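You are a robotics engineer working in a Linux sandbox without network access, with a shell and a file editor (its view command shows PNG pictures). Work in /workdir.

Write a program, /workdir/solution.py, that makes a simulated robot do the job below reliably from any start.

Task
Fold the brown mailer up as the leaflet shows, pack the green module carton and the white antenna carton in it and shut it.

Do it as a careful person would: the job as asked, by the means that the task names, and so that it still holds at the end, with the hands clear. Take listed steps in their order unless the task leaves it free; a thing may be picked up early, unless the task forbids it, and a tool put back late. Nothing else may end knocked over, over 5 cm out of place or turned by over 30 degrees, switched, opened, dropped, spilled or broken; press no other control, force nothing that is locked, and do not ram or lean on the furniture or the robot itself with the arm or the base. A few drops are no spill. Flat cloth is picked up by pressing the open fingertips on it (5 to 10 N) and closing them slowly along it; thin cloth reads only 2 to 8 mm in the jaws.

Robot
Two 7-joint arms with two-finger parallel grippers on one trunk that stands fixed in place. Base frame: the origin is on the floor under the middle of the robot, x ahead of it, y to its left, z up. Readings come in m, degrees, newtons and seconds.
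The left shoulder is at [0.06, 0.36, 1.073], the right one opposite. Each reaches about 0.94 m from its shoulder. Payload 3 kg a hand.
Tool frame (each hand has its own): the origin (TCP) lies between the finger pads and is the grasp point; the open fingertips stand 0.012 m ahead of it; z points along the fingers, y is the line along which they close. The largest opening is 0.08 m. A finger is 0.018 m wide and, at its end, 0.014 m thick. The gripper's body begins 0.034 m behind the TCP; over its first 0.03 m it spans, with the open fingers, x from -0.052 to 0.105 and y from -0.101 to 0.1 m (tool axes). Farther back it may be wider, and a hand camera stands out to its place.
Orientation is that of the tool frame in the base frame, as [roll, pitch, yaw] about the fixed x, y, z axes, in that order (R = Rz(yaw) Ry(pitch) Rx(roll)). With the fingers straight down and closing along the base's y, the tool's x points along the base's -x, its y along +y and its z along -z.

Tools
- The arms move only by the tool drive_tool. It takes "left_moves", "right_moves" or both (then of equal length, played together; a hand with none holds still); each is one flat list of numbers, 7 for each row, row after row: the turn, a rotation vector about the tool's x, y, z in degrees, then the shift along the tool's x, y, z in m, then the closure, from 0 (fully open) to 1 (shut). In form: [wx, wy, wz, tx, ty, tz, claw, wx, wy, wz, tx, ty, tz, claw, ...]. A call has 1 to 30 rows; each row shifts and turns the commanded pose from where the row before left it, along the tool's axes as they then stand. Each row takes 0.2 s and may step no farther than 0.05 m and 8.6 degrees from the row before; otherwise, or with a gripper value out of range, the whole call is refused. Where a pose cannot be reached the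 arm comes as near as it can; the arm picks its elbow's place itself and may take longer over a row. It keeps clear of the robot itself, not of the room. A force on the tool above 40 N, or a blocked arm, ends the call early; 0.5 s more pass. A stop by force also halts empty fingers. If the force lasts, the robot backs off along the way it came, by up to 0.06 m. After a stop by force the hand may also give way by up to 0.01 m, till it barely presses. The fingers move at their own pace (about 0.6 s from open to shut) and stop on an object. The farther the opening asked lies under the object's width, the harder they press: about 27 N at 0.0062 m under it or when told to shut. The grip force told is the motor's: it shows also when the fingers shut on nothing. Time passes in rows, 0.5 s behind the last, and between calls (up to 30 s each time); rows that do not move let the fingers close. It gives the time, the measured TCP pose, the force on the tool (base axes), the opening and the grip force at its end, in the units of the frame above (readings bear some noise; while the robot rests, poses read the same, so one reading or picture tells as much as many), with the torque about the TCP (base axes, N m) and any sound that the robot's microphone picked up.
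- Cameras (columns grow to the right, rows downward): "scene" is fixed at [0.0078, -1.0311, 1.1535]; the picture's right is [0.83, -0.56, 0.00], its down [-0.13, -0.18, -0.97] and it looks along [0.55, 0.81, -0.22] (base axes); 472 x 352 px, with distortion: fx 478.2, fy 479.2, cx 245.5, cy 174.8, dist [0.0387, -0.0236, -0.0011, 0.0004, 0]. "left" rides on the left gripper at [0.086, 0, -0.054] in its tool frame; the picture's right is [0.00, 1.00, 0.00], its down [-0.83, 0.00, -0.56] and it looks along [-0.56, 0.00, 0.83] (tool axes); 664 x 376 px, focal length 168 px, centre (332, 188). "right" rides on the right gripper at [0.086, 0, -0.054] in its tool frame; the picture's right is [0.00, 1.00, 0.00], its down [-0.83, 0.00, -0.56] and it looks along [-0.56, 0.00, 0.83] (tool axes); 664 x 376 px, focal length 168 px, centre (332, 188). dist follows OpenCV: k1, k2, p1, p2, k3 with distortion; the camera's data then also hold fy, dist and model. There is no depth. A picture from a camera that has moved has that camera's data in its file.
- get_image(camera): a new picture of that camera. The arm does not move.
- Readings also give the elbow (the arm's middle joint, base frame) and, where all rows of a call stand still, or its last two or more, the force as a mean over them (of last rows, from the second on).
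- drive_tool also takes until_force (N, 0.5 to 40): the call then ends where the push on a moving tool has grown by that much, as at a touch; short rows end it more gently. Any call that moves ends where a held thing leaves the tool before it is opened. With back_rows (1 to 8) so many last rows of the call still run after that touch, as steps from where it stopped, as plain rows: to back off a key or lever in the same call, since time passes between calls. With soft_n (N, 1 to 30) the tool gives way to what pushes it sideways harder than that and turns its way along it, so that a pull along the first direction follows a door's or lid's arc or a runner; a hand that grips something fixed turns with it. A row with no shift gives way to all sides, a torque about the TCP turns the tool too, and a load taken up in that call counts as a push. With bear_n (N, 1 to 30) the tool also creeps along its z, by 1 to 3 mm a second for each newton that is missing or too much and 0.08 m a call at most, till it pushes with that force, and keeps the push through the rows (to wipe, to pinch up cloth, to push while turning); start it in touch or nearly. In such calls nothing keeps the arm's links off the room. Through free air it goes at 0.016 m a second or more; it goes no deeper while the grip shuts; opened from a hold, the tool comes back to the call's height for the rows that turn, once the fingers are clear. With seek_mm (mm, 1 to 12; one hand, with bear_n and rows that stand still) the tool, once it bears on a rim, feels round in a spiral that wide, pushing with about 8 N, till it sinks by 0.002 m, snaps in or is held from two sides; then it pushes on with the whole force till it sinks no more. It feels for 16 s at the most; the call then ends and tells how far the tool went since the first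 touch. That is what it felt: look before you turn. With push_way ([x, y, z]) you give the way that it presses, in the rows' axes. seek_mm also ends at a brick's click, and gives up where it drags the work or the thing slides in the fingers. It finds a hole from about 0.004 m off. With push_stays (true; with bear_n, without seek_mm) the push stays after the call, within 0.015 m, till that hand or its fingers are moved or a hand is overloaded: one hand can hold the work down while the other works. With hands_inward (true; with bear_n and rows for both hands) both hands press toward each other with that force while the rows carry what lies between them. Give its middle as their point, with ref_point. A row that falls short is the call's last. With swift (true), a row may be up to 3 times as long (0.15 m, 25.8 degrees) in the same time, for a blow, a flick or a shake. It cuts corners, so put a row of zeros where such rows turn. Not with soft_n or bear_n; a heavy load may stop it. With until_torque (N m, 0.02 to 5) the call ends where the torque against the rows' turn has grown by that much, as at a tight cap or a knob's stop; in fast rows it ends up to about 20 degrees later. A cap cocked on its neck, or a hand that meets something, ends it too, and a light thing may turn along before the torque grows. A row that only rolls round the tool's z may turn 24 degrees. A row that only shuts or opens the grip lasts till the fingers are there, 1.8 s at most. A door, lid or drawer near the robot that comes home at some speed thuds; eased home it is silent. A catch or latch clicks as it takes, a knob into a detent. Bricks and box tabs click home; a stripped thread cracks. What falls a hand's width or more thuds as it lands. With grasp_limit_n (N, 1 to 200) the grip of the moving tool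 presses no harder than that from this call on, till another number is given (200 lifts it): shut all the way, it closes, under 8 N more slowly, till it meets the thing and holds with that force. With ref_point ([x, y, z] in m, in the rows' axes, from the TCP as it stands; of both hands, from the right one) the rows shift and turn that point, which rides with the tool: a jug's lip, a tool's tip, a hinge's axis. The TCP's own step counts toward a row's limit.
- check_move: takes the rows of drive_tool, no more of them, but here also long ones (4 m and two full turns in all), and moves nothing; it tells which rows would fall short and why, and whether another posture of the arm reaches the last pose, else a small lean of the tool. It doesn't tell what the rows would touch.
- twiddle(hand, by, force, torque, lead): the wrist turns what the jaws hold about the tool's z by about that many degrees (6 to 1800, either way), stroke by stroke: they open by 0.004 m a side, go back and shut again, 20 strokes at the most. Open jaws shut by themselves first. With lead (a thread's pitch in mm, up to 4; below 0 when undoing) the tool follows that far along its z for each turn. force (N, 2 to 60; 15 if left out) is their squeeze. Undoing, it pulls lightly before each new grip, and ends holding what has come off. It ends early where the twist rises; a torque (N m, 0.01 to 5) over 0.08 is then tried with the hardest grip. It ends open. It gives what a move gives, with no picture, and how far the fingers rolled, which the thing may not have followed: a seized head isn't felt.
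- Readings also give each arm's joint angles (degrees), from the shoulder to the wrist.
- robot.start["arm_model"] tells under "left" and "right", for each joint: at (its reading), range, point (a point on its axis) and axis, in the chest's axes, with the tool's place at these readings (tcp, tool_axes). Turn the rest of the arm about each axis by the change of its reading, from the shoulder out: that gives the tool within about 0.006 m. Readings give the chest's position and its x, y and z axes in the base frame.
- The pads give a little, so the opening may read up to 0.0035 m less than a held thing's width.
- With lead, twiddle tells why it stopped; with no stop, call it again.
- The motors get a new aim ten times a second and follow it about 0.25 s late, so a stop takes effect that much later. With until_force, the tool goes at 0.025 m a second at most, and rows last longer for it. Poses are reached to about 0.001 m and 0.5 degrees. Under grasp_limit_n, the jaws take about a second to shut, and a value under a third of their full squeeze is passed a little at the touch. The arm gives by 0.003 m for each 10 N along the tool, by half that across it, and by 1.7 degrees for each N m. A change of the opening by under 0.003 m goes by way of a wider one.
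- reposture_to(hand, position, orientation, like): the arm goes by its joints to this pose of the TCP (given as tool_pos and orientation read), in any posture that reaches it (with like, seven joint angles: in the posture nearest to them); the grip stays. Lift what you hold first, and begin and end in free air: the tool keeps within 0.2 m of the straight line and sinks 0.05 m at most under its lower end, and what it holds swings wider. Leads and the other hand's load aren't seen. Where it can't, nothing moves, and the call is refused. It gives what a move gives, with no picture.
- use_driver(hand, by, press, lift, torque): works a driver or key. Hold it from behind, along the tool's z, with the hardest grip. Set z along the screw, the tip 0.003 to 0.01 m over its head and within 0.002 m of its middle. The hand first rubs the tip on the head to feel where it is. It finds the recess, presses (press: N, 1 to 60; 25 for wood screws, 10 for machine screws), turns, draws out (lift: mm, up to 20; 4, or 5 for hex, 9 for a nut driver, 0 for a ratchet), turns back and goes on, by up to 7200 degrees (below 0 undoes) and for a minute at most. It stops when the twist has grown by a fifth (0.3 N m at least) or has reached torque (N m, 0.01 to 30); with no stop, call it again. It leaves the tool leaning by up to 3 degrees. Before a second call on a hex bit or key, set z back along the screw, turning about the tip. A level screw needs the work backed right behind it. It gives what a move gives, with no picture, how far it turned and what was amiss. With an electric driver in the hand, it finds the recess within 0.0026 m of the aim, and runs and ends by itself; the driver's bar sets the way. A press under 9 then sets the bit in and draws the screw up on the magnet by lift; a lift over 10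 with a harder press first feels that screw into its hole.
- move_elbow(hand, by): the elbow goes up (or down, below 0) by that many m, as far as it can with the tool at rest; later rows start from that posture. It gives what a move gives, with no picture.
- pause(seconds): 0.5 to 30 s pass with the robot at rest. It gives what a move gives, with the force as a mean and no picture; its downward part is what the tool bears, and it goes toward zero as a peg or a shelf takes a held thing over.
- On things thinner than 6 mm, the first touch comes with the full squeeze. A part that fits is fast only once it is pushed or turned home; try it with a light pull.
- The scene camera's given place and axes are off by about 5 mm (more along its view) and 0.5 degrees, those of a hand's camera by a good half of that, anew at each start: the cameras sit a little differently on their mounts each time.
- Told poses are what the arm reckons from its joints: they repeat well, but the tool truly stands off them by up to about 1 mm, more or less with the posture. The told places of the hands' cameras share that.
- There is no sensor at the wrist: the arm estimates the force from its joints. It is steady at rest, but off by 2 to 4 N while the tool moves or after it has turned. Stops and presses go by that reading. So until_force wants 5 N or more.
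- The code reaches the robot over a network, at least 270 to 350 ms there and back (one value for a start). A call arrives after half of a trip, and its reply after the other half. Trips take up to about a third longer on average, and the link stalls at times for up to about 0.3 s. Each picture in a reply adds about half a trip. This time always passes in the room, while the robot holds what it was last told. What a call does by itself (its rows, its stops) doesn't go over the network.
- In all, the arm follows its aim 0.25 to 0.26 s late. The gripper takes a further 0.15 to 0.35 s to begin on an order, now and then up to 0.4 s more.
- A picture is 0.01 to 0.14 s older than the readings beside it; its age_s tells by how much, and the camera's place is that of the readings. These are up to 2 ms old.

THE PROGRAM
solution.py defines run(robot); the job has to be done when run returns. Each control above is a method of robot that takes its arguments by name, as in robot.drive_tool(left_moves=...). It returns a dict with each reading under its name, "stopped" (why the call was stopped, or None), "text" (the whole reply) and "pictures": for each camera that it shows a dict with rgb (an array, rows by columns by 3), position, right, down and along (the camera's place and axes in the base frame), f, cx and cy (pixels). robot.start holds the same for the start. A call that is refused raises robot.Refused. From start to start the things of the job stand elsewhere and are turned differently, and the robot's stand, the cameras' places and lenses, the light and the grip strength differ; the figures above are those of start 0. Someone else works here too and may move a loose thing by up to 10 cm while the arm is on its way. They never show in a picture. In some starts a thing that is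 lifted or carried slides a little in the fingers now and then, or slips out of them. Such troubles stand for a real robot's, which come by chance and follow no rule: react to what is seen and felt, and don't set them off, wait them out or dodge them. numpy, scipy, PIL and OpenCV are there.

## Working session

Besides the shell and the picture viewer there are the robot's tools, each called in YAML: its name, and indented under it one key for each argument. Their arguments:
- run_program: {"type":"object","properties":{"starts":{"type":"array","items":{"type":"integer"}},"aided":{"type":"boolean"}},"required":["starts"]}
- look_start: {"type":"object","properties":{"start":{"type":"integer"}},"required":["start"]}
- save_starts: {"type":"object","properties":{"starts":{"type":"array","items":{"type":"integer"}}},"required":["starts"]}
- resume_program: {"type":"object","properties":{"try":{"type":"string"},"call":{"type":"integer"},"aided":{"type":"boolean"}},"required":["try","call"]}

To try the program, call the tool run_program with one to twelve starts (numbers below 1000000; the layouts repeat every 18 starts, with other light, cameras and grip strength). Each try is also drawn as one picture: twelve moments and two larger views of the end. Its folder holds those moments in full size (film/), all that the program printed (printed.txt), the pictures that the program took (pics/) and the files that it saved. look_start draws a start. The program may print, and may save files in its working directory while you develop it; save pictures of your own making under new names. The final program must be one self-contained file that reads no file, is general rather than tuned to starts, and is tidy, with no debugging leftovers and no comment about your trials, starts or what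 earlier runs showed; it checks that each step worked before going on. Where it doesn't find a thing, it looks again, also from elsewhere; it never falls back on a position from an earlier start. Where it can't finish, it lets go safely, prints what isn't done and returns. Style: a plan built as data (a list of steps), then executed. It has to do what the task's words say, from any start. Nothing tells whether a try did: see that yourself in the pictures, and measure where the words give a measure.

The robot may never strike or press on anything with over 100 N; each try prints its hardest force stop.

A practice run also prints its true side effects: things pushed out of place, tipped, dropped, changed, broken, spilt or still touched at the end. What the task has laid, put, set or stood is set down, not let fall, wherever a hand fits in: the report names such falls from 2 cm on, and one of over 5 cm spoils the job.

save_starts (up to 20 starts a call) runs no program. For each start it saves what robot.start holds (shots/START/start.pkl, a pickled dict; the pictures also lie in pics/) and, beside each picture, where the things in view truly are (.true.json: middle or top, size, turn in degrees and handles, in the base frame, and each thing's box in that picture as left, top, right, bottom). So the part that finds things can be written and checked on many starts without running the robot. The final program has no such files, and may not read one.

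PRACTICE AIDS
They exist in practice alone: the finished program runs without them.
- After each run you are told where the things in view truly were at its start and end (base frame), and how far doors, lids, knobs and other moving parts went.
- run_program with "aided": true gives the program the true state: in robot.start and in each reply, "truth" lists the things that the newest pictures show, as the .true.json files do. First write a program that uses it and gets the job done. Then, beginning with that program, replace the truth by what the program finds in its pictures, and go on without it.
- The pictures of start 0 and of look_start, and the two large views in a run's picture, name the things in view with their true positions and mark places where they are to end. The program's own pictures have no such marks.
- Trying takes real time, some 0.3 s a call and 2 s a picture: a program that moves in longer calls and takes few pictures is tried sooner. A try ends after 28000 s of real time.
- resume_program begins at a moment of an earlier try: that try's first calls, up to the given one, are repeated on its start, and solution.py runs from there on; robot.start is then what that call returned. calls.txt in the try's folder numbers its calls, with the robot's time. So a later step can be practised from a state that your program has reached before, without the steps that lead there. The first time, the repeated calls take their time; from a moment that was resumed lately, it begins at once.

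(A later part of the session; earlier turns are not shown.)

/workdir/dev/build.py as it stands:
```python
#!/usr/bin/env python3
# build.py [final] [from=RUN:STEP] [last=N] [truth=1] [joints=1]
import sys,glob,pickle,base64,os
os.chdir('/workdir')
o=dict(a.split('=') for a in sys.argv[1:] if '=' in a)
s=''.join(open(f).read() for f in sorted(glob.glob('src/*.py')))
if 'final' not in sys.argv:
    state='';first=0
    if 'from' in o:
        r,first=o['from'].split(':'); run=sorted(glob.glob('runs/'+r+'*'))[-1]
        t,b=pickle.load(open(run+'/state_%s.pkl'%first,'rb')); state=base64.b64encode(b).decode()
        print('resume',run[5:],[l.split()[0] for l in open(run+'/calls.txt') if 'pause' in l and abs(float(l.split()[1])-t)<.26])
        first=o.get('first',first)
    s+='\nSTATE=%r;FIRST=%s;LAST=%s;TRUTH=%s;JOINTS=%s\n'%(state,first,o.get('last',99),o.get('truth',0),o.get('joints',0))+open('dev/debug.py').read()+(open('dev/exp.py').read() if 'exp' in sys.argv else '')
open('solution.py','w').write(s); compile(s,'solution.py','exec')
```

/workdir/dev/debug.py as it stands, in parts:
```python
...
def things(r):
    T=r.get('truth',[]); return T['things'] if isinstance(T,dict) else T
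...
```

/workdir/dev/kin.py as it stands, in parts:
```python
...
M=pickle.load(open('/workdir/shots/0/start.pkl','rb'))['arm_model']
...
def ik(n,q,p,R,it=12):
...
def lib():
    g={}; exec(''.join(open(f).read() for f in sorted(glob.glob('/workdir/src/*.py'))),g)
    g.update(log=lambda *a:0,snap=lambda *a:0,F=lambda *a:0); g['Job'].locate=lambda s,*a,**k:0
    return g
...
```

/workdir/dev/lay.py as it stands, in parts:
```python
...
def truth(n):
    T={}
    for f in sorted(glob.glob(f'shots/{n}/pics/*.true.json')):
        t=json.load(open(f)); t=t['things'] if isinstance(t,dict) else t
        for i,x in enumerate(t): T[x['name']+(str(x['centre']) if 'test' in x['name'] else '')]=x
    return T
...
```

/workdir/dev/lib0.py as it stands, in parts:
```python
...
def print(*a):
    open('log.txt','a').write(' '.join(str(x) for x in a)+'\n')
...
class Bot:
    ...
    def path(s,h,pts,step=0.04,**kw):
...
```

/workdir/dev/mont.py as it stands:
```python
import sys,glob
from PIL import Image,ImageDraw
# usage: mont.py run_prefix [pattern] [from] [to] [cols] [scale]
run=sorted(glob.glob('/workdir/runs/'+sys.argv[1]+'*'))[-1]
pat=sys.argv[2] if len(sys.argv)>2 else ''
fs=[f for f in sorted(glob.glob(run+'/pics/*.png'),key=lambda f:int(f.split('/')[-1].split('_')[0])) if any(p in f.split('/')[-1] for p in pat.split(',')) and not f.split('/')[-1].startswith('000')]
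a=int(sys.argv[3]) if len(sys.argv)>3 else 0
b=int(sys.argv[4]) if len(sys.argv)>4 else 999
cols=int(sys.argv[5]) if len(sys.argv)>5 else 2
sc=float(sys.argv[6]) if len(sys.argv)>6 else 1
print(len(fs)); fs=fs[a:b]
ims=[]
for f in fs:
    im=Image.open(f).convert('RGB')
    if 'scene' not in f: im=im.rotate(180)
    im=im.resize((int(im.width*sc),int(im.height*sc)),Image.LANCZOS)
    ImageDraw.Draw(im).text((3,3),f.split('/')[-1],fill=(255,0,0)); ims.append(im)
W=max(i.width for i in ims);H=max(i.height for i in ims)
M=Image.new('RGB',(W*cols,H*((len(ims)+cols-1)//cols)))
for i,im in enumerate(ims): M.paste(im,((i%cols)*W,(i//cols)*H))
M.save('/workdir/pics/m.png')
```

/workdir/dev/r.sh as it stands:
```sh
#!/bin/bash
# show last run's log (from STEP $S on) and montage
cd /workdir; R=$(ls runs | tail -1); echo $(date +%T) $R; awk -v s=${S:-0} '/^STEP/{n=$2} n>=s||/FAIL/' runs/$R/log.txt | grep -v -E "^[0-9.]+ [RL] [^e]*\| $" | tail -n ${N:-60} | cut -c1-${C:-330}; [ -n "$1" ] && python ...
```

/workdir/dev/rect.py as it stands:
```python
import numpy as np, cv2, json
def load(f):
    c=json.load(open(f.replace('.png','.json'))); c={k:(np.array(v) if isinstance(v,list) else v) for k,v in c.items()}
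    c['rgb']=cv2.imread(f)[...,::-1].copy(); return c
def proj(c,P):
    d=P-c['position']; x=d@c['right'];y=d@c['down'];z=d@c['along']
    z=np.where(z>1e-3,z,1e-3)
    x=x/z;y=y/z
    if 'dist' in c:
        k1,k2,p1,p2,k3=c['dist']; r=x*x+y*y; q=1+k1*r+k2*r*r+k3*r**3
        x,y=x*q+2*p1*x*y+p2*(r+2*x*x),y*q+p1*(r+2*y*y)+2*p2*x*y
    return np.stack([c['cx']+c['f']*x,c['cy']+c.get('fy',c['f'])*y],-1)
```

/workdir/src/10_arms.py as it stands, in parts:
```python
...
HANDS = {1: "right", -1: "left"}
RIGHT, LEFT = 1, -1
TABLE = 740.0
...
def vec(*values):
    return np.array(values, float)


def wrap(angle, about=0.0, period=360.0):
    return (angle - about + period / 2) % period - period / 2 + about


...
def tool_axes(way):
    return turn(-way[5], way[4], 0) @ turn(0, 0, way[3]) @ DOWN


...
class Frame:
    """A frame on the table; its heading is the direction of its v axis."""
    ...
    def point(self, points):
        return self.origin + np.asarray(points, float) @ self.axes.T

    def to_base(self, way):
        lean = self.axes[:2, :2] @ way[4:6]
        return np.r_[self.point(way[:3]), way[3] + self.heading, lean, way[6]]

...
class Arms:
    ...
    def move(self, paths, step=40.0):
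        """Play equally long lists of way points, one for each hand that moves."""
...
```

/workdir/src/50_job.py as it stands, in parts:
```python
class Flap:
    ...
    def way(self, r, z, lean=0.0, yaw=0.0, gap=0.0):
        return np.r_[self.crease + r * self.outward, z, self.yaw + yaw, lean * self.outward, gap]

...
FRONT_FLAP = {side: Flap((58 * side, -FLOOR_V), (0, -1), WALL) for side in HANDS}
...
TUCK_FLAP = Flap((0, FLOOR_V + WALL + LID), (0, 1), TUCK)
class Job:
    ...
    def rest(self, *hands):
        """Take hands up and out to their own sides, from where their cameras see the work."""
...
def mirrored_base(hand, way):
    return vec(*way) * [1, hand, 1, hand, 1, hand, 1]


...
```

View /workdir/pics/m.png

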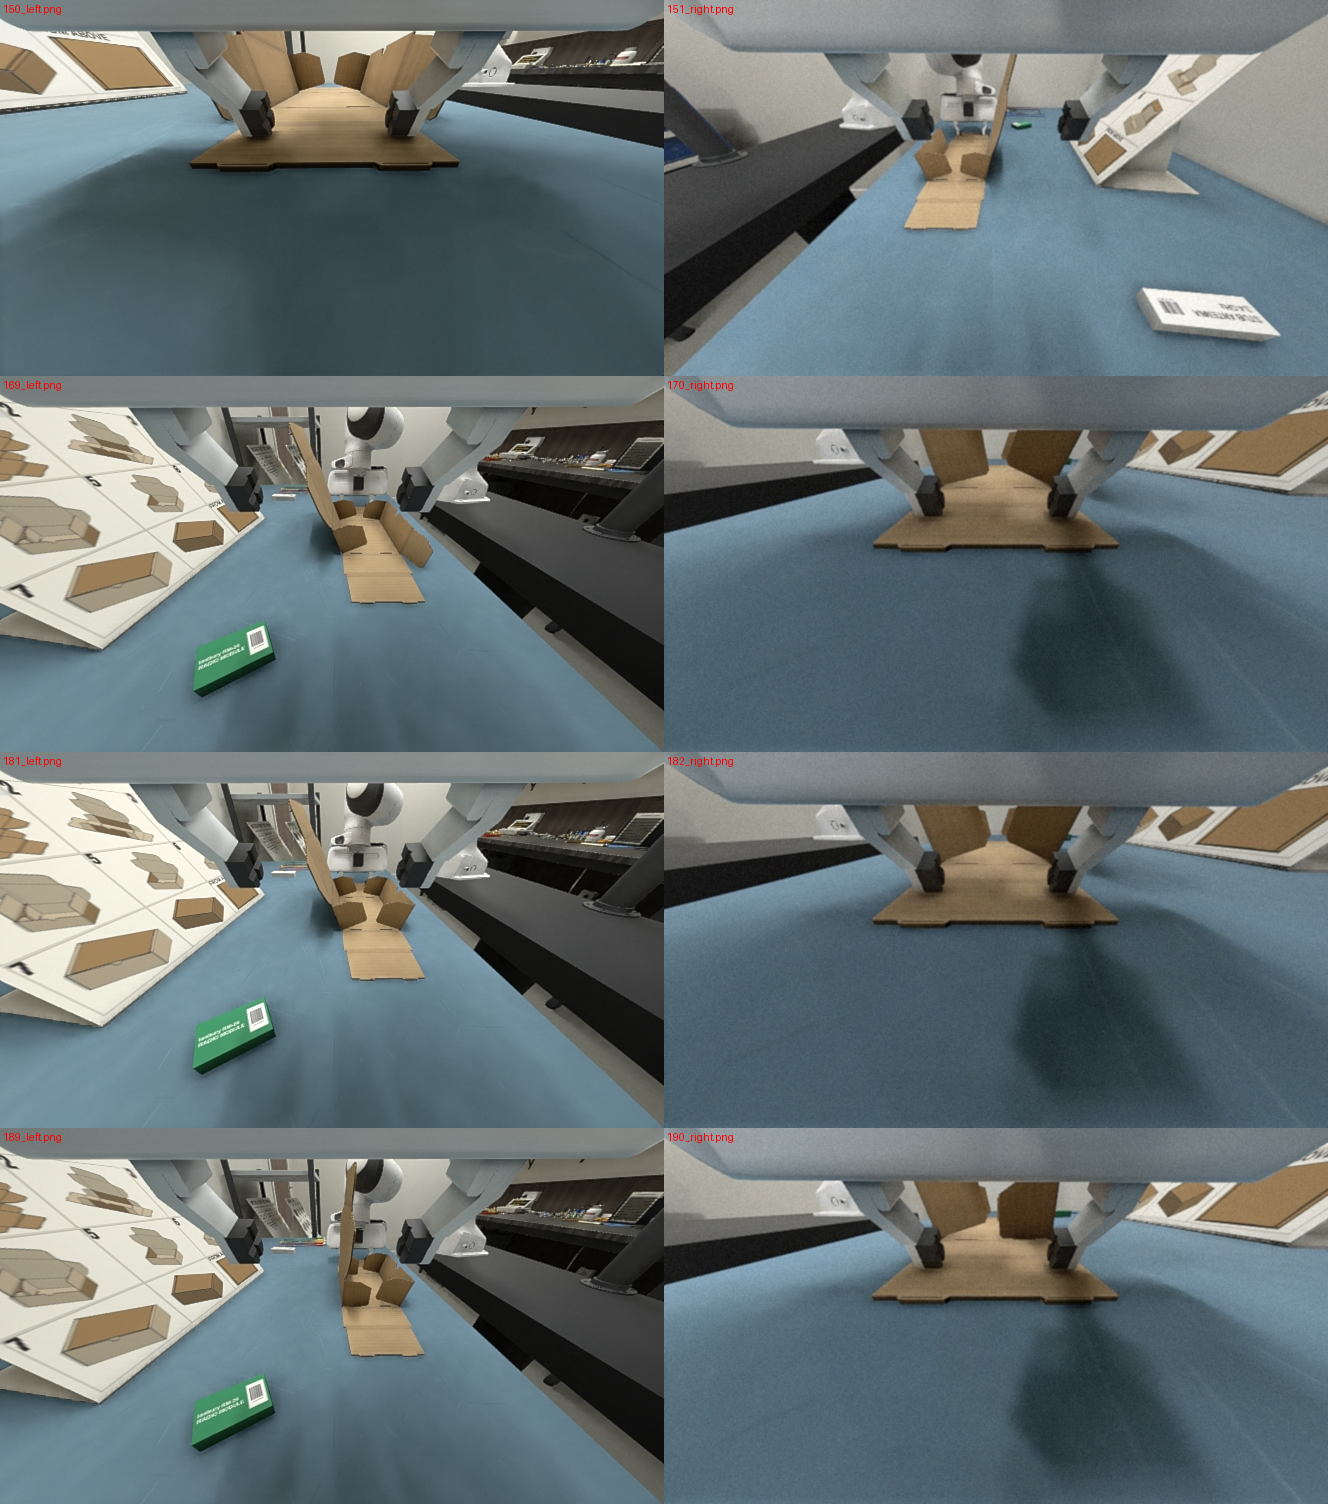

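```bash
cd /workdir; cat > /tmp/t2.py <<'E'
import sys; sys.path.insert(0,'/workdir/dev')
from kin import *
from lay import truth
g=lib();globals().update(g)
print(M['right']['range'])
def test(h,way):
    n=HANDS[h]; R=tool_axes(way); p=(way[:3]-12*R[:,2])/1000
    a=np.degrees(np.arctan2(way[1]+360*h,way[0]-60)); q0=[a,20,0,110,0,50,np.clip(a-wrap(way[3],80*h),-160,160)]
    if h<0: q0[0]=-a; q0[6]=-q0[6]
    q,e=ik(n,q0,p,R,60); lo,hi=np.array(M[n]['range']).T; m=np.minimum(q-lo,hi-q)
    return ('J%d:%d'%(m.argmin()+1,m.min()) if e<1 else 'X%d'%e)+'/%d'%q[5]
for d in range(150,850,50): print(d,test(1,vec(60+d,-360,741,0,0,0,0)),end=';')
print()
for n in range(18):
    t=truth(n)['brown mailer']; B=Frame(t['centre'][0]*1000,t['centre'][1]*1000,wrap(t['yaw']+90)); o=[]
    h=LEFT if B.heading<0 else RIGHT
    for nm,hh,f in [('F',h,FRONT_FLAP[h]),('Fo',-h,FRONT_FLAP[-h]),('T',-h,TUCK_FLAP),('To',h,TUCK_FLAP)]:
        if nm[0]=='T' and abs(B.heading)<90 or nm=='Fo' and abs(B.heading)>60: continue
        o+=[nm,test(hh,B.to_base(f.way(f.length+16,1,-2))),test(hh,B.to_base(f.way(f.length-12,17,27,90*hh))),'|']
    print(n,B.point((0,55,0))[:2].round(),round(B.heading),*o)
E
python3 /tmp/t2.py
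```

```text
[[-164.0, 164.0], [-99.0, 99.0], [-164.0, 164.0], [6.0, 174.0], [-164.0, 164.0], [-33.0, 179.0], [-209.0, 119.0]]
150 X356/86;200 X130/-18;250 X32/-12;300 J4:4/-6;350 J4:12/0;400 J4:21/5;450 J4:30/10;500 J4:39/15;550 J4:49/21;600 J2:59/26;650 J2:53/33;700 J2:46/40;750 J2:37/49;800 X1/68;
0 [497.  62.] 13 F J4:24/9 J6:6/-26 | Fo J4:16/3 J4:23/23 |
1 [ 461. -120.] -38 F J4:26/10 J6:0/-32 | Fo J4:18/3 J4:25/30 |
2 [543. -82.] 9 F J4:14/3 X38/-33 | Fo J4:40/17 J4:43/25 |
3 [538. -12.] -169 F J2:28/55 X230/98 | T J4:17/4 J6:2/-30 | To J4:35/14 J4:39/27 |
4 [628.  47.] 21 F J4:39/18 J6:10/-22 | Fo J4:38/16 J4:41/24 |
5 [546.  -0.] 35 F J4:24/9 X9/-33 | Fo J7:34/17 J4:47/35 |
6 [ 632. -115.] -109 F J2:35/50 J7:10/55 | T J4:37/15 X57/18 | To X343/84 X500/130 |
7 [592.  12.] 149 F J2:22/60 X242/95 | T J4:17/5 X45/-33 | To J7:33/26 J2:60/40 |
8 [615.  21.] 138 F J2:22/60 X174/87 | T J4:21/7 X13/-33 | To J7:23/34 J2:50/51 |
9 [575.  -5.] -179 F X147/67 X439/130 | T J4:27/10 J4:23/-9 | To J4:30/12 J4:35/21 |
10 [603.  57.] 8 F J4:38/17 J6:17/-15 | Fo J4:28/11 J6:18/-14 |
11 [583.  77.] -62 F J4:38/16 X68/18 |
12 [516. -96.] -128 F J2:45/40 X11/55 | T J4:5/-3 X36/-33 | To J7:3/42 J2:35/70 |
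13 [543.  52.] -8 F J4:17/5 X13/-33 | Fo J4:35/14 J4:38/23 |
14 [520. 156.] 147 F J2:18/64 X171/85 | T X26/-9 X108/-33 | To J7:18/39 J2:43/57 |
15 [590.  23.] 20 F J4:31/13 J6:4/-28 | Fo J4:35/14 J4:39/25 |
16 [566.   5.] -43 F J4:29/12 J6:4/-28 | Fo J7:26/22 J4:57/41 |
17 [603.  -8.] -25 F J4:32/14 J6:4/-28 | Fo J4:42/18 J4:45/28 |
```

```bash
cd /workdir
cat > dev/exp.py <<'E'
def _survey(j):
    out=[]
    def shot():
        R=[j.robot.get_image(camera=c) for c in ('left','right','scene')]
        out.append(dict(pics={c:r['pictures'][c] for c,r in zip(('left','right','scene'),R)},truth=sum((things(r) for r in R),[]),reading={k:v for k,v in j.arms.reading.items() if k not in('truth','pictures')}))
    j.rest(LEFT,RIGHT); shot()
    for way in ((600,-190,TABLE+150,145,0,0,80),(430,-210,TABLE+250,0,0,0,80)):
        j.arms.move({h:[mirrored_base(h,way)] for h in HANDS}); shot()
    pickle.dump(out,open('looks.pkl','wb'))
PLAN=[('s',_survey,())]
E
python3 dev/build.py exp joints=1
```

```text
(no output)
```

run_program:
  starts: [1,3,4,7,9,14]
  aided: true

```text
start 1: the program ran to its end; ended at 20 s after 15 calls; force stops 0; side effects: none; picture: runs/060_start1/film.png
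truly, at the start (base frame, m): brown mailer middle [0.418, -0.086, 0.741], turned -128.0 degrees; green module carton middle [0.541, 0.238, 0.749], turned -109.0 degrees; brown mailer inside top [0.421, -0.088, 0.743], turned -128.0 degrees; white antenna carton middle [0.549, -0.38, 0.749], turned -175.0 degrees; brown mailer right lid wing middle [0.497, -0.287, 0.741], turned to 0.0 degrees (shut 90.0, open 0.0); mailer leaflet middle [0.848, 0.081, 0.873], turned -89.0 degrees; brown mailer tuck flap middle [0.633, -0.253, 0.741], turned to -0.0 degrees (shut 90.0, open 0.0); brown mailer lid middle [0.564, -0.199, 0.741], turned to 0.0 degrees (shut 90.0, open 0.0); brown mailer right back ear middle [0.415, -0.239, 0.741], turned to 0.0 degrees (shut 90.0, open 0.0); brown mailer back wall middle [0.492, -0.143, 0.741], turned to -0.0 degrees (shut 90.0, open 0.0); red test plug middle [0.559, -0.5, 0.746], turned 90.0 degrees; brown mailer left inner wall middle [0.541, 0.071, 0.741], turned to 0.0 degrees (shut 90.0, open 0.0); brown mailer left lid wing middle [0.632, -0.113, 0.741], turned to 0.0 degrees (shut 90.0, open 0.0); brown mailer left wall top middle [0.52, 0.044, 0.741], turned to 0.0 degrees (shut 90.0, open 0.0); red test plug middle [0.559, -0.54, 0.746], turned 90.0 degrees; brown mailer right outer wall middle [0.338, -0.188, 0.741], turned to 0.0 degrees (shut 90.0, open 0.0)
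truly, at the end (base frame, m): brown mailer middle [0.418, -0.086, 0.741], turned -128.0 degrees; green module carton middle [0.541, 0.238, 0.749], turned -109.0 degrees; brown mailer inside top [0.421, -0.088, 0.743], turned -128.0 degrees; white antenna carton middle [0.549, -0.38, 0.749], turned -175.0 degrees; brown mailer right back ear middle [0.415, -0.239, 0.741], turned to 0.0 degrees (shut 90.0, open 0.0); brown mailer back wall middle [0.492, -0.143, 0.741], turned to -0.0 degrees (shut 90.0, open 0.0); brown mailer right outer wall middle [0.338, -0.188, 0.741], turned to 0.0 degrees (shut 90.0, open 0.0); brown mailer right lid wing middle [0.497, -0.287, 0.741], turned to 0.0 degrees (shut 90.0, open 0.0); brown mailer right wall top middle [0.317, -0.216, 0.741], turned to 0.0 degrees (shut 90.0, open 0.0); brown mailer lid middle [0.564, -0.199, 0.741], turned to 0.0 degrees (shut 90.0, open 0.0); brown mailer right inner wall middle [0.296, -0.243, 0.741], turned to 0.0 degrees (shut 90.0, open 0.0); brown mailer left front ear middle [0.421, 0.067, 0.741], turned to -0.0 degrees (shut 90.0, open 0.0); brown mailer left inner wall middle [0.541, 0.071, 0.741], turned to 0.0 degrees (shut 90.0, open 0.0); brown mailer right front ear middle [0.271, -0.126, 0.741], turned to -0.0 degrees (shut 90.0, open 0.0); brown mailer left wall top middle [0.52, 0.044, 0.741], turned to 0.0 degrees (shut 90.0, open 0.0); brown mailer front wall middle [0.345, -0.029, 0.741], turned to 0.0 degrees (shut 90.0, open 0.0)
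truly, parts that move: brown mailer right lid wing turns from 90 (shut) to 0 (open) degrees: 0 at the start, 0 to 0 on the way, 0 at the end; brown mailer tuck flap turns from 90 (shut) to 0 (open) degrees: -0 at the start, -0 to -0 on the way, -0 at the end; brown mailer lid turns from 90 (shut) to 0 (open) degrees: 0 at the start, 0 to 0 on the way, 0 at the end; brown mailer right back ear turns from 90 (shut) to 0 (open) degrees: 0 at the start, 0 to 0 on the way, 0 at the end; brown mailer back wall turns from 90 (shut) to 0 (open) degrees: -0 at the start, -0 to -0 on the way, -0 at the end; brown mailer left inner wall turns from 90 (shut) to 0 (open) degrees: 0 at the start, 0 to 0 on the way, 0 at the end; brown mailer left lid wing turns from 90 (shut) to 0 (open) degrees: 0 at the start, 0 to 0 on the way, 0 at the end; brown mailer left wall top turns from 90 (shut) to 0 (open) degrees: 0 at the start, 0 to 0 on the way, 0 at the end

start 3: the program ran to its end; ended at 20 s after 15 calls; force stops 0; side effects: none; picture: runs/060_start3/film.png
truly, at the start (base frame, m): brown mailer middle [0.592, -0.002, 0.741], turned 101.0 degrees; green module carton middle [0.584, 0.344, 0.749], turned 135.0 degrees; brown mailer inside top [0.588, -0.003, 0.743], turned 101.0 degrees; white antenna carton middle [0.583, -0.358, 0.749], turned 163.0 degrees; brown mailer right inner wall middle [0.554, 0.194, 0.741], turned to 0.0 degrees (shut 90.0, open 0.0); brown mailer right wall top middle [0.561, 0.16, 0.741], turned to 0.0 degrees (shut 90.0, open 0.0); blue test plug middle [0.659, 0.455, 0.746], turned 90.0 degrees; brown mailer left inner wall middle [0.63, -0.198, 0.741], turned to 0.0 degrees (shut 90.0, open 0.0); brown mailer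 left wall top middle [0.624, -0.164, 0.741], turned to 0.0 degrees (shut 90.0, open 0.0); brown mailer right outer wall middle [0.568, 0.126, 0.741], turned to 0.0 degrees (shut 90.0, open 0.0); brown mailer left outer wall middle [0.617, -0.13, 0.741], turned to 0.0 degrees (shut 90.0, open 0.0); brown mailer right front ear middle [0.659, 0.136, 0.741], turned to -0.0 degrees (shut 90.0, open 0.0); blue test plug middle [0.659, 0.495, 0.746], turned 90.0 degrees; brown mailer left back ear middle [0.525, -0.14, 0.741], turned to 0.0 degrees (shut 90.0, open 0.0); grey test plug middle [0.659, 0.515, 0.746], turned 90.0 degrees; brown mailer left front ear middle [0.706, -0.105, 0.741], turned to -0.0 degrees (shut 90.0, open 0.0)
truly, at the end (base frame, m): brown mailer middle [0.592, -0.002, 0.741], turned 101.0 degrees; green module carton middle [0.584, 0.344, 0.749], turned 135.0 degrees; brown mailer inside top [0.588, -0.003, 0.743], turned 101.0 degrees; white antenna carton middle [0.583, -0.358, 0.749], turned 163.0 degrees; brown mailer left lid wing middle [0.431, -0.146, 0.741], turned to 0.0 degrees (shut 90.0, open 0.0); brown mailer left back ear middle [0.525, -0.14, 0.741], turned to 0.0 degrees (shut 90.0, open 0.0); brown mailer right back ear middle [0.479, 0.101, 0.741], turned to 0.0 degrees (shut 90.0, open 0.0); brown mailer right inner wall middle [0.554, 0.194, 0.741], turned to 0.0 degrees (shut 90.0, open 0.0); brown mailer right wall top middle [0.561, 0.16, 0.741], turned to 0.0 degrees (shut 90.0, open 0.0); brown mailer right lid wing middle [0.389, 0.071, 0.741], turned to 0.0 degrees (shut 90.0, open 0.0); brown mailer right outer wall middle [0.568, 0.126, 0.741], turned to 0.0 degrees (shut 90.0, open 0.0); brown mailer lid middle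 [0.411, -0.037, 0.741], turned to 0.0 degrees (shut 90.0, open 0.0); brown mailer tuck flap middle [0.325, -0.054, 0.741], turned to -0.0 degrees (shut 90.0, open 0.0); brown mailer left wall top middle [0.624, -0.164, 0.741], turned to 0.0 degrees (shut 90.0, open 0.0); brown mailer left inner wall middle [0.63, -0.198, 0.741], turned to 0.0 degrees (shut 90.0, open 0.0); brown mailer back wall middle [0.501, -0.02, 0.741], turned to -0.0 degrees (shut 90.0, open 0.0)
truly, parts that move: brown mailer right inner wall turns from 90 (shut) to 0 (open) degrees: 0 at the start, 0 to 0 on the way, 0 at the end; brown mailer right wall top turns from 90 (shut) to 0 (open) degrees: 0 at the start, 0 to 0 on the way, 0 at the end; brown mailer left inner wall turns from 90 (shut) to 0 (open) degrees: 0 at the start, 0 to 0 on the way, 0 at the end; brown mailer left wall top turns from 90 (shut) to 0 (open) degrees: 0 at the start, 0 to 0 on the way, 0 at the end; brown mailer right outer wall turns from 90 (shut) to 0 (open) degrees: 0 at the start, 0 to 0 on the way, 0 at the end; brown mailer left outer wall turns from 90 (shut) to 0 (open) degrees: 0 at the start, 0 to 0 on the way, 0 at the end; brown mailer right front ear turns from 90 (shut) to 0 (open) degrees: -0 at the start, -0 to -0 on the way, -0 at the end; brown mailer left back ear turns from 90 (shut) to 0 (open) degrees: 0 at the start, 0 to 0 on the way, 0 at the end

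start 4: the program ran to its end; ended at 22 s after 16 calls; force stops 0; side effects: none; picture: runs/060_start4/film.png
truly, at the start (base frame, m): brown mailer middle [0.577, 0.027, 0.741], turned -69.0 degrees; green module carton middle [0.687, 0.487, 0.749], turned 143.0 degrees; brown mailer inside top [0.581, 0.028, 0.743], turned -69.0 degrees; white antenna carton middle [0.8, -0.237, 0.749], turned 121.0 degrees; brown mailer right inner wall middle [0.648, -0.159, 0.741], turned to 0.0 degrees (shut 90.0, open 0.0); brown mailer right wall top middle [0.636, -0.127, 0.741], turned to 0.0 degrees (shut 90.0, open 0.0); brown mailer right outer wall middle [0.624, -0.095, 0.741], turned to 0.0 degrees (shut 90.0, open 0.0); brown mailer right front ear middle [0.535, -0.12, 0.741], turned to -0.0 degrees (shut 90.0, open 0.0); brown mailer right back ear middle [0.707, -0.055, 0.741], turned to 0.0 degrees (shut 90.0, open 0.0); brown mailer front wall middle [0.491, -0.006, 0.741], turned to 0.0 degrees (shut 90.0, open 0.0); brown mailer right lid wing middle [0.79, -0.01, 0.741], turned to 0.0 degrees (shut 90.0, open 0.0); red test plug middle [0.709, -0.4, 0.746], turned 90.0 degrees; brown mailer back wall middle [0.664, 0.06, 0.741], turned to -0.0 degrees (shut 90.0, open 0.0); red test plug middle [0.709, -0.44, 0.746], turned 90.0 degrees; yellow test plug middle [0.709, -0.46, 0.746], turned 90.0 degrees; brown mailer lid middle [0.75, 0.093, 0.741], turned to -0.0 degrees (shut 90.0, open 0.0)
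truly, at the end (base frame, m): brown mailer middle [0.577, 0.027, 0.741], turned -69.0 degrees; green module carton middle [0.687, 0.487, 0.749], turned 143.0 degrees; brown mailer inside top [0.581, 0.028, 0.743], turned -69.0 degrees; white antenna carton middle [0.8, -0.237, 0.749], turned 121.0 degrees; brown mailer left inner wall middle [0.506, 0.213, 0.741], turned to 0.0 degrees (shut 90.0, open 0.0); brown mailer left wall top middle [0.519, 0.181, 0.741], turned to 0.0 degrees (shut 90.0, open 0.0); brown mailer left front ear middle [0.448, 0.108, 0.741], turned to -0.0 degrees (shut 90.0, open 0.0); brown mailer left outer wall middle [0.531, 0.148, 0.741], turned to 0.0 degrees (shut 90.0, open 0.0); brown mailer right front ear middle [0.535, -0.12, 0.741], turned to -0.0 degrees (shut 90.0, open 0.0); brown mailer left back ear middle [0.619, 0.174, 0.741], turned to 0.0 degrees (shut 90.0, open 0.0); brown mailer front wall middle [0.491, -0.006, 0.741], turned to 0.0 degrees (shut 90.0, open 0.0); brown mailer right wall top middle [0.636, -0.127, 0.741], turned to 0.0 degrees (shut 90.0, open 0.0); brown mailer right inner wall middle [0.648, -0.159, 0.741], turned to 0.0 degrees (shut 90.0, open 0.0); brown mailer right outer wall middle [0.624, -0.095, 0.741], turned to 0.0 degrees (shut 90.0, open 0.0); brown mailer back wall middle [0.664, 0.06, 0.741], turned to -0.0 degrees (shut 90.0, open 0.0); brown mailer left lid wing middle [0.711, 0.196, 0.741], turned to 0.0 degrees (shut 90.0, open 0.0)
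truly, parts that move: brown mailer right inner wall turns from 90 (shut) to 0 (open) degrees: 0 at the start, 0 to 0 on the way, 0 at the end; brown mailer right wall top turns from 90 (shut) to 0 (open) degrees: 0 at the start, 0 to 0 on the way, 0 at the end; brown mailer right outer wall turns from 90 (shut) to 0 (open) degrees: 0 at the start, 0 to 0 on the way, 0 at the end; brown mailer right front ear turns from 90 (shut) to 0 (open) degrees: -0 at the start, -0 to -0 on the way, -0 at the end; brown mailer right back ear turns from 90 (shut) to 0 (open) degrees: 0 at the start, 0 to 0 on the way, 0 at the end; brown mailer front wall turns from 90 (shut) to 0 (open) degrees: 0 at the start, 0 to 0 on the way, 0 at the end; brown mailer right lid wing turns from 90 (shut) to 0 (open) degrees: 0 at the start, 0 to 0 on the way, 0 at the end; brown mailer back wall turns from 90 (shut) to 0 (open) degrees: -0 at the start, -0 to -0 on the way, -0 at the end

start 7: the program ran to its end; ended at 24 s after 16 calls; force stops 0; side effects: none; picture: runs/060_start7/film.png
truly, at the start (base frame, m): brown mailer middle [0.639, -0.016, 0.741], turned 59.0 degrees; green module carton middle [0.729, 0.291, 0.749], turned 126.0 degrees; brown mailer inside top [0.635, -0.014, 0.743], turned 59.0 degrees; white antenna carton middle [0.777, -0.305, 0.749], turned -127.0 degrees; brown mailer right lid wing middle [0.535, 0.174, 0.741], turned to 0.0 degrees (shut 90.0, open 0.0); brown mailer right back ear middle [0.622, 0.136, 0.741], turned to 0.0 degrees (shut 90.0, open 0.0); brown mailer lid middle [0.48, 0.078, 0.741], turned to 0.0 degrees (shut 90.0, open 0.0); brown mailer tuck flap middle [0.404, 0.123, 0.741], turned to -0.0 degrees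 (shut 90.0, open 0.0); blue test plug middle [0.709, 0.405, 0.746], turned 90.0 degrees; green test plug middle [0.709, -0.71, 0.746], turned 90.0 degrees; brown mailer right inner wall middle [0.74, 0.156, 0.741], turned to 0.0 degrees (shut 90.0, open 0.0); green test plug middle [0.709, -0.67, 0.746], turned 90.0 degrees; brown mailer right wall top middle [0.722, 0.126, 0.741], turned to 0.0 degrees (shut 90.0, open 0.0); yellow test plug middle [0.709, -0.65, 0.746], turned 90.0 degrees; brown mailer right outer wall middle [0.705, 0.096, 0.741], turned to 0.0 degrees (shut 90.0, open 0.0); brown mailer back wall middle [0.558, 0.032, 0.741], turned to -0.0 degrees (shut 90.0, open 0.0)
truly, at the end (base frame, m): brown mailer middle [0.639, -0.016, 0.741], turned 59.0 degrees; green module carton middle [0.729, 0.291, 0.749], turned 126.0 degrees; brown mailer inside top [0.635, -0.014, 0.743], turned 59.0 degrees; white antenna carton middle [0.777, -0.305, 0.749], turned -127.0 degrees; brown mailer tuck flap middle [0.404, 0.123, 0.741], turned to -0.0 degrees (shut 90.0, open 0.0); brown mailer left inner wall middle [0.537, -0.187, 0.741], turned to 0.0 degrees (shut 90.0, open 0.0); brown mailer right lid wing middle [0.535, 0.174, 0.741], turned to 0.0 degrees (shut 90.0, open 0.0); brown mailer left wall top middle [0.555, -0.158, 0.741], turned to 0.0 degrees (shut 90.0, open 0.0); brown mailer lid middle [0.48, 0.078, 0.741], turned to 0.0 degrees (shut 90.0, open 0.0); brown mailer left back ear middle [0.497, -0.074, 0.741], turned to 0.0 degrees (shut 90.0, open 0.0); brown mailer left outer wall middle [0.573, -0.128, 0.741], turned to 0.0 degrees (shut 90.0, open 0.0); brown mailer left lid wing middle [0.423, -0.017, 0.741], turned to 0.0 degrees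 (shut 90.0, open 0.0); brown mailer right back ear middle [0.622, 0.136, 0.741], turned to 0.0 degrees (shut 90.0, open 0.0); brown mailer back wall middle [0.558, 0.032, 0.741], turned to -0.0 degrees (shut 90.0, open 0.0); brown mailer left front ear middle [0.655, -0.168, 0.741], turned to -0.0 degrees (shut 90.0, open 0.0); brown mailer right outer wall middle [0.705, 0.096, 0.741], turned to 0.0 degrees (shut 90.0, open 0.0)
truly, parts that move: brown mailer right lid wing turns from 90 (shut) to 0 (open) degrees: 0 at the start, 0 to 0 on the way, 0 at the end; brown mailer right back ear turns from 90 (shut) to 0 (open) degrees: 0 at the start, 0 to 0 on the way, 0 at the end; brown mailer lid turns from 90 (shut) to 0 (open) degrees: 0 at the start, 0 to 0 on the way, 0 at the end; brown mailer tuck flap turns from 90 (shut) to 0 (open) degrees: -0 at the start, -0 to -0 on the way, -0 at the end; brown mailer right inner wall turns from 90 (shut) to 0 (open) degrees: 0 at the start, 0 to 0 on the way, 0 at the end; brown mailer right wall top turns from 90 (shut) to 0 (open) degrees: 0 at the start, 0 to 0 on the way, 0 at the end; brown mailer right outer wall turns from 90 (shut) to 0 (open) degrees: 0 at the start, 0 to 0 on the way, 0 at the end; brown mailer back wall turns from 90 (shut) to 0 (open) degrees: -0 at the start, -0 to -0 on the way, -0 at the end

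start 9: the program ran to its end; ended at 20 s after 15 calls; force stops 0; side effects: none; picture: runs/060_start9/film.png
truly, at the start (base frame, m): brown mailer middle [0.63, -0.004, 0.741], turned 91.0 degrees; green module carton middle [0.492, 0.286, 0.749], turned -90.0 degrees; brown mailer inside top [0.626, -0.004, 0.743], turned 91.0 degrees; white antenna carton middle [0.707, -0.391, 0.749], turned 34.0 degrees; brown mailer left inner wall middle [0.635, -0.203, 0.741], turned to 0.0 degrees (shut 90.0, open 0.0); brown mailer left wall top middle [0.634, -0.169, 0.741], turned to 0.0 degrees (shut 90.0, open 0.0); brown mailer left back ear middle [0.541, -0.128, 0.741], turned to 0.0 degrees (shut 90.0, open 0.0); brown mailer left outer wall middle [0.633, -0.134, 0.741], turned to 0.0 degrees (shut 90.0, open 0.0); brown mailer left lid wing middle [0.447, -0.119, 0.741], turned to 0.0 degrees (shut 90.0, open 0.0); brown mailer left front ear middle [0.724, -0.124, 0.741], turned to -0.0 degrees (shut 90.0, open 0.0); brown mailer right back ear middle [0.535, 0.116, 0.741], turned to 0.0 degrees (shut 90.0, open 0.0); brown mailer right wall top middle [0.626, 0.161, 0.741], turned to 0.0 degrees (shut 90.0, open 0.0); brown mailer right inner wall middle [0.625, 0.195, 0.741], turned to 0.0 degrees (shut 90.0, open 0.0); brown mailer right outer wall middle [0.627, 0.126, 0.741], turned to 0.0 degrees (shut 90.0, open 0.0); brown mailer back wall middle [0.537, -0.006, 0.741], turned to -0.0 degrees (shut 90.0, open 0.0); brown mailer right lid wing middle [0.442, 0.102, 0.741], turned to 0.0 degrees (shut 90.0, open 0.0)
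truly, at the end (base frame, m): brown mailer middle [0.63, -0.004, 0.741], turned 91.0 degrees; green module carton middle [0.492, 0.286, 0.749], turned -90.0 degrees; brown mailer inside top [0.626, -0.004, 0.743], turned 91.0 degrees; white antenna carton middle [0.707, -0.391, 0.749], turned 34.0 degrees; brown mailer left lid wing middle [0.447, -0.119, 0.741], turned to 0.0 degrees (shut 90.0, open 0.0); brown mailer right lid wing middle [0.442, 0.102, 0.741], turned to 0.0 degrees (shut 90.0, open 0.0); brown mailer left back ear middle [0.541, -0.128, 0.741], turned to 0.0 degrees (shut 90.0, open 0.0); brown mailer right back ear middle [0.535, 0.116, 0.741], turned to 0.0 degrees (shut 90.0, open 0.0); brown mailer right inner wall middle [0.625, 0.195, 0.741], turned to 0.0 degrees (shut 90.0, open 0.0); brown mailer right wall top middle [0.626, 0.161, 0.741], turned to 0.0 degrees (shut 90.0, open 0.0); brown mailer lid middle [0.445, -0.008, 0.741], turned to 0.0 degrees (shut 90.0, open 0.0); brown mailer left inner wall middle [0.635, -0.203, 0.741], turned to 0.0 degrees (shut 90.0, open 0.0); brown mailer left wall top middle [0.634, -0.169, 0.741], turned to 0.0 degrees (shut 90.0, open 0.0); brown mailer tuck flap middle [0.358, -0.01, 0.741], turned to -0.0 degrees (shut 90.0, open 0.0); brown mailer right outer wall middle [0.627, 0.126, 0.741], turned to 0.0 degrees (shut 90.0, open 0.0); brown mailer left outer wall middle [0.633, -0.134, 0.741], turned to 0.0 degrees (shut 90.0, open 0.0)
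truly, parts that move: brown mailer left inner wall turns from 90 (shut) to 0 (open) degrees: 0 at the start, 0 to 0 on the way, 0 at the end; brown mailer left wall top turns from 90 (shut) to 0 (open) degrees: 0 at the start, 0 to 0 on the way, 0 at the end; brown mailer left back ear turns from 90 (shut) to 0 (open) degrees: 0 at the start, 0 to 0 on the way, 0 at the end; brown mailer left outer wall turns from 90 (shut) to 0 (open) degrees: 0 at the start, 0 to 0 on the way, 0 at the end; brown mailer left lid wing turns from 90 (shut) to 0 (open) degrees: 0 at the start, 0 to 0 on the way, 0 at the end; brown mailer left front ear turns from 90 (shut) to 0 (open) degrees: -0 at the start, -0 to -0 on the way, -0 at the end; brown mailer right back ear turns from 90 (shut) to 0 (open) degrees: 0 at the start, 0 to 0 on the way, 0 at the end; brown mailer right wall top turns from 90 (shut) to 0 (open) degrees: 0 at the start, 0 to 0 on the way, 0 at the end

start 14: the program ran to its end; ended at 20 s after 15 calls; force stops 0; side effects: none; picture: runs/060_start14/film.png
truly, at the start (base frame, m): brown mailer middle [0.566, 0.126, 0.741], turned 57.0 degrees; green module carton middle [0.509, 0.427, 0.749], turned 52.0 degrees; brown mailer inside top [0.563, 0.128, 0.743], turned 57.0 degrees; white antenna carton middle [0.394, -0.137, 0.749], turned -97.0 degrees; brown mailer right lid wing middle [0.47, 0.319, 0.741], turned to 0.0 degrees (shut 90.0, open 0.0); brown mailer right back ear middle [0.556, 0.279, 0.741], turned to 0.0 degrees (shut 90.0, open 0.0); blue test plug middle [0.559, 0.555, 0.746], turned 90.0 degrees; blue test plug middle [0.559, 0.595, 0.746], turned 90.0 degrees; brown mailer right inner wall middle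 [0.674, 0.294, 0.741], turned to 0.0 degrees (shut 90.0, open 0.0); brown mailer right wall top middle [0.656, 0.265, 0.741], turned to 0.0 degrees (shut 90.0, open 0.0); brown mailer right outer wall middle [0.637, 0.235, 0.741], turned to 0.0 degrees (shut 90.0, open 0.0); grey test plug middle [0.559, 0.615, 0.746], turned 90.0 degrees; brown mailer lid middle [0.411, 0.226, 0.741], turned to 0.0 degrees (shut 90.0, open 0.0); blue test lead middle [0.68, 0.575, 0.743]; brown mailer tuck flap middle [0.338, 0.274, 0.741], turned to -0.0 degrees (shut 90.0, open 0.0); brown mailer back wall middle [0.488, 0.177, 0.741], turned to -0.0 degrees (shut 90.0, open 0.0)
truly, at the end (base frame, m): brown mailer middle [0.566, 0.126, 0.741], turned 57.0 degrees; green module carton middle [0.509, 0.427, 0.749], turned 52.0 degrees; brown mailer inside top [0.563, 0.128, 0.743], turned 57.0 degrees; white antenna carton middle [0.394, -0.137, 0.749], turned -97.0 degrees; brown mailer lid middle [0.411, 0.226, 0.741], turned to 0.0 degrees (shut 90.0, open 0.0); brown mailer back wall middle [0.488, 0.177, 0.741], turned to -0.0 degrees (shut 90.0, open 0.0); brown mailer left lid wing middle [0.351, 0.134, 0.741], turned to 0.0 degrees (shut 90.0, open 0.0); brown mailer tuck flap middle [0.338, 0.274, 0.741], turned to -0.0 degrees (shut 90.0, open 0.0); brown mailer right lid wing middle [0.47, 0.319, 0.741], turned to 0.0 degrees (shut 90.0, open 0.0); brown mailer left back ear middle [0.423, 0.073, 0.741], turned to 0.0 degrees (shut 90.0, open 0.0); brown mailer right back ear middle [0.556, 0.279, 0.741], turned to 0.0 degrees (shut 90.0, open 0.0); brown mailer left inner wall middle [0.459, -0.041, 0.741], turned to 0.0 degrees (shut 90.0, open 0.0); brown mailer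 left wall top middle [0.477, -0.012, 0.741], turned to 0.0 degrees (shut 90.0, open 0.0); brown mailer left outer wall middle [0.496, 0.017, 0.741], turned to 0.0 degrees (shut 90.0, open 0.0); brown mailer right outer wall middle [0.637, 0.235, 0.741], turned to 0.0 degrees (shut 90.0, open 0.0); red test plug middle [0.559, -0.4, 0.746], turned 90.0 degrees
truly, parts that move: brown mailer right lid wing turns from 90 (shut) to 0 (open) degrees: 0 at the start, 0 to 0 on the way, 0 at the end; brown mailer right back ear turns from 90 (shut) to 0 (open) degrees: 0 at the start, 0 to 0 on the way, 0 at the end; brown mailer right inner wall turns from 90 (shut) to 0 (open) degrees: 0 at the start, 0 to 0 on the way, 0 at the end; brown mailer right wall top turns from 90 (shut) to 0 (open) degrees: 0 at the start, 0 to 0 on the way, 0 at the end; brown mailer right outer wall turns from 90 (shut) to 0 (open) degrees: 0 at the start, 0 to 0 on the way, 0 at the end; brown mailer lid turns from 90 (shut) to 0 (open) degrees: 0 at the start, 0 to 0 on the way, 0 at the end; brown mailer tuck flap turns from 90 (shut) to 0 (open) degrees: -0 at the start, -0 to -0 on the way, -0 at the end; brown mailer back wall turns from 90 (shut) to 0 (open) degrees: -0 at the start, -0 to -0 on the way, -0 at the end
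```

```bash
cd /workdir; ls -l --time-style=full-iso runs/06*/looks.pkl runs/06*/state_0.pkl | cut -c25-; dev/r.sh
```

```text
 6026564 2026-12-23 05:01:32.288212590 +0000 runs/060_start1/looks.pkl
     708 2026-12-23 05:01:09.013798080 +0000 runs/060_start1/state_0.pkl
 6026854 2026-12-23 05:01:55.816213450 +0000 runs/060_start14/looks.pkl
     708 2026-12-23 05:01:31.663881060 +0000 runs/060_start14/state_0.pkl
 6027358 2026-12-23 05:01:33.332212628 +0000 runs/060_start3/looks.pkl
     708 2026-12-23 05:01:08.993555031 +0000 runs/060_start3/state_0.pkl
 6027375 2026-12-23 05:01:34.692212678 +0000 runs/060_start4/looks.pkl
     708 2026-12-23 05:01:08.928763995 +0000 runs/060_start4/state_0.pkl
 6027266 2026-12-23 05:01:59.072213569 +0000 runs/060_start7/looks.pkl
     708 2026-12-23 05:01:32.923578895 +0000 runs/060_start7/state_0.pkl
 6028276 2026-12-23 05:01:32.984212615 +0000 runs/060_start9/looks.pkl
     708 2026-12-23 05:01:09.094741205 +0000 runs/060_start9/state_0.pkl
05:02:09 060_start9
STEP 0 s () 2.6
6.5 L 560 300 170 -180 0 20 80 [6, 6, -4, 136, 32, 42, -113] R 560 -300 170 0 0 -20 80 [0, 6, 2, 136, 31, 42, -112] | G=(492,286,749,-90,0) W=(707,-391,749,34,0) box=(630,-4,741,-179,0)
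STEP 1 end () 20.0
```

```bash
cd /workdir; python3 - <<'E'
import pickle,cv2,numpy as np
rows=[]
for n in (1,7,14):
    L=pickle.load(open(f'runs/060_start{n}/looks.pkl','rb'))
    rows.append(np.hstack([L[1]['pics']['left']['rgb'][::-1,::-1],L[2]['pics']['right']['rgb'][::-1,::-1]]))
print({k:v for k,v in L[0]['pics']['scene'].items() if k!='rgb'}); print({k:v for k,v in L[0]['pics']['left'].items() if k!='rgb'})
cv2.imwrite('pics/m.png',np.vstack(rows)[...,::-1])
for n in range(18):
    s=pickle.load(open(f'shots/{n}/start.pkl','rb')); print(n,s['left_tool_pos'],s['right_tool_pos'],[ (p['rgb'].shape[:2],round(p['f']),'dist' in p) for p in s['pictures'].values()])
E
```

```text
{'position': array([ 0.1104, -0.9346,  1.3602]), 'right': array([ 0.9469, -0.3214,  0.    ]), 'down': array([-0.1331, -0.392 , -0.9103]), 'along': array([ 0.2926,  0.862 , -0.414 ]), 'f': 478.2, 'cx': 245.5, 'cy': 174.8, 'fy': 479.2, 'dist': array([ 0.0387, -0.0236, -0.0011,  0.0004,  0.    ]), 'model': 'radial', 'age_s': 0.029}
{'position': array([0.5606, 0.4047, 0.943 ]), 'right': array([ 1.    , -0.0018, -0.0019]), 'down': array([ 5.000e-04, -5.866e-01,  8.099e-01]), 'along': array([-0.0026, -0.8099, -0.5866]), 'f': 168.3, 'cx': 332.0, 'cy': 188.0, 'age_s': 0.037}
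0 [0.5581, 0.2102, 1.0213] [0.4709, -0.7123, 0.9792] [((352, 472), 478, True), ((376, 664), 168, False), ((376, 664), 168, False)]
1 [0.678, 0.1459, 1.0257] [0.5432, -0.3075, 0.9956] [((352, 472), 478, True), ((376, 664), 168, False), ((376, 664), 168, False)]
2 [0.5365, 0.2141, 1.0195] [0.5165, -0.239, 0.9901] [((352, 472), 477, True), ((376, 664), 168, False), ((376, 664), 168, False)]
3 [0.5906, 0.3109, 1.0018] [0.5953, -0.2475, 1.0386] [((352, 472), 465, True), ((376, 664), 168, False), ((376, 664), 168, False)]
4 [0.3361, 0.6761, 0.9883] [0.636, -0.1763, 1.073] [((352, 472), 478, True), ((376, 664), 168, False), ((376, 664), 168, False)]
5 [0.5091, 0.1463, 1.0755] [0.5586, -0.2469, 1.0525] [((352, 472), 466, True), ((376, 664), 168, False), ((376, 664), 168, False)]
6 [0.5809, 0.2054, 1.0788] [0.4892, -0.2123, 1.0678] [((352, 472), 478, True), ((376, 664), 168, False), ((376, 664), 168, False)]
7 [0.5455, 0.2635, 1.0241] [0.4495, -0.7361, 0.9818] [((352, 472), 478, True), ((376, 664), 168, False), ((376, 664), 168, False)]
8 [0.545, 0.2426, 1.0576] [0.5006, -0.2131, 1.0455] [((352, 472), 458, True), ((376, 664), 168, False), ((376, 664), 168, False)]
9 [0.5576, 0.1733, 1.078] [0.5517, -0.2642, 0.9859] [((352, 472), 478, True), ((376, 664), 168, False), ((376, 664), 168, False)]
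10 [0.5701, 0.3181, 1.0822] [0.4978, -0.172, 0.9934] [((352, 472), 478, True), ((376, 664), 168, False), ((376, 664), 168, False)]
11 [0.5129, 0.2979, 0.9824] [0.481, -0.0641, 1.0332] [((352, 472), 421, True), ((376, 664), 168, False), ((376, 664), 168, False)]
12 [0.5442, 0.1145, 1.0317] [0.5624, -0.3751, 1.0221] [((352, 472), 449, True), ((376, 664), 168, False), ((376, 664), 168, False)]
13 [0.4378, 0.2807, 0.9827] [0.6413, -0.1284, 0.9934] [((352, 472), 398, True), ((376, 664), 168, False), ((376, 664), 168, False)]
14 [0.5271, 0.4075, 0.9815] [0.6529, -0.1379, 1.0735] [((352, 472), 478, True), ((376, 664), 168, False), ((376, 664), 168, False)]
15 [0.4756, 0.2226, 1.0518] [0.5266, -0.181, 1.0075] [((352, 472), 441, True), ((376, 664), 168, False), ((376, 664), 168, False)]
16 [0.5472, 0.3088, 0.9883] [0.656, -0.2232, 1.0398] [((352, 472), 442, True), ((376, 664), 168, False), ((376, 664), 168, False)]
17 [0.4535, 0.2678, 1.0295] [0.5524, -0.2443, 1.0632] [((352, 472), 478, True), ((376, 664), 168, False), ((376, 664), 168, False)]
```

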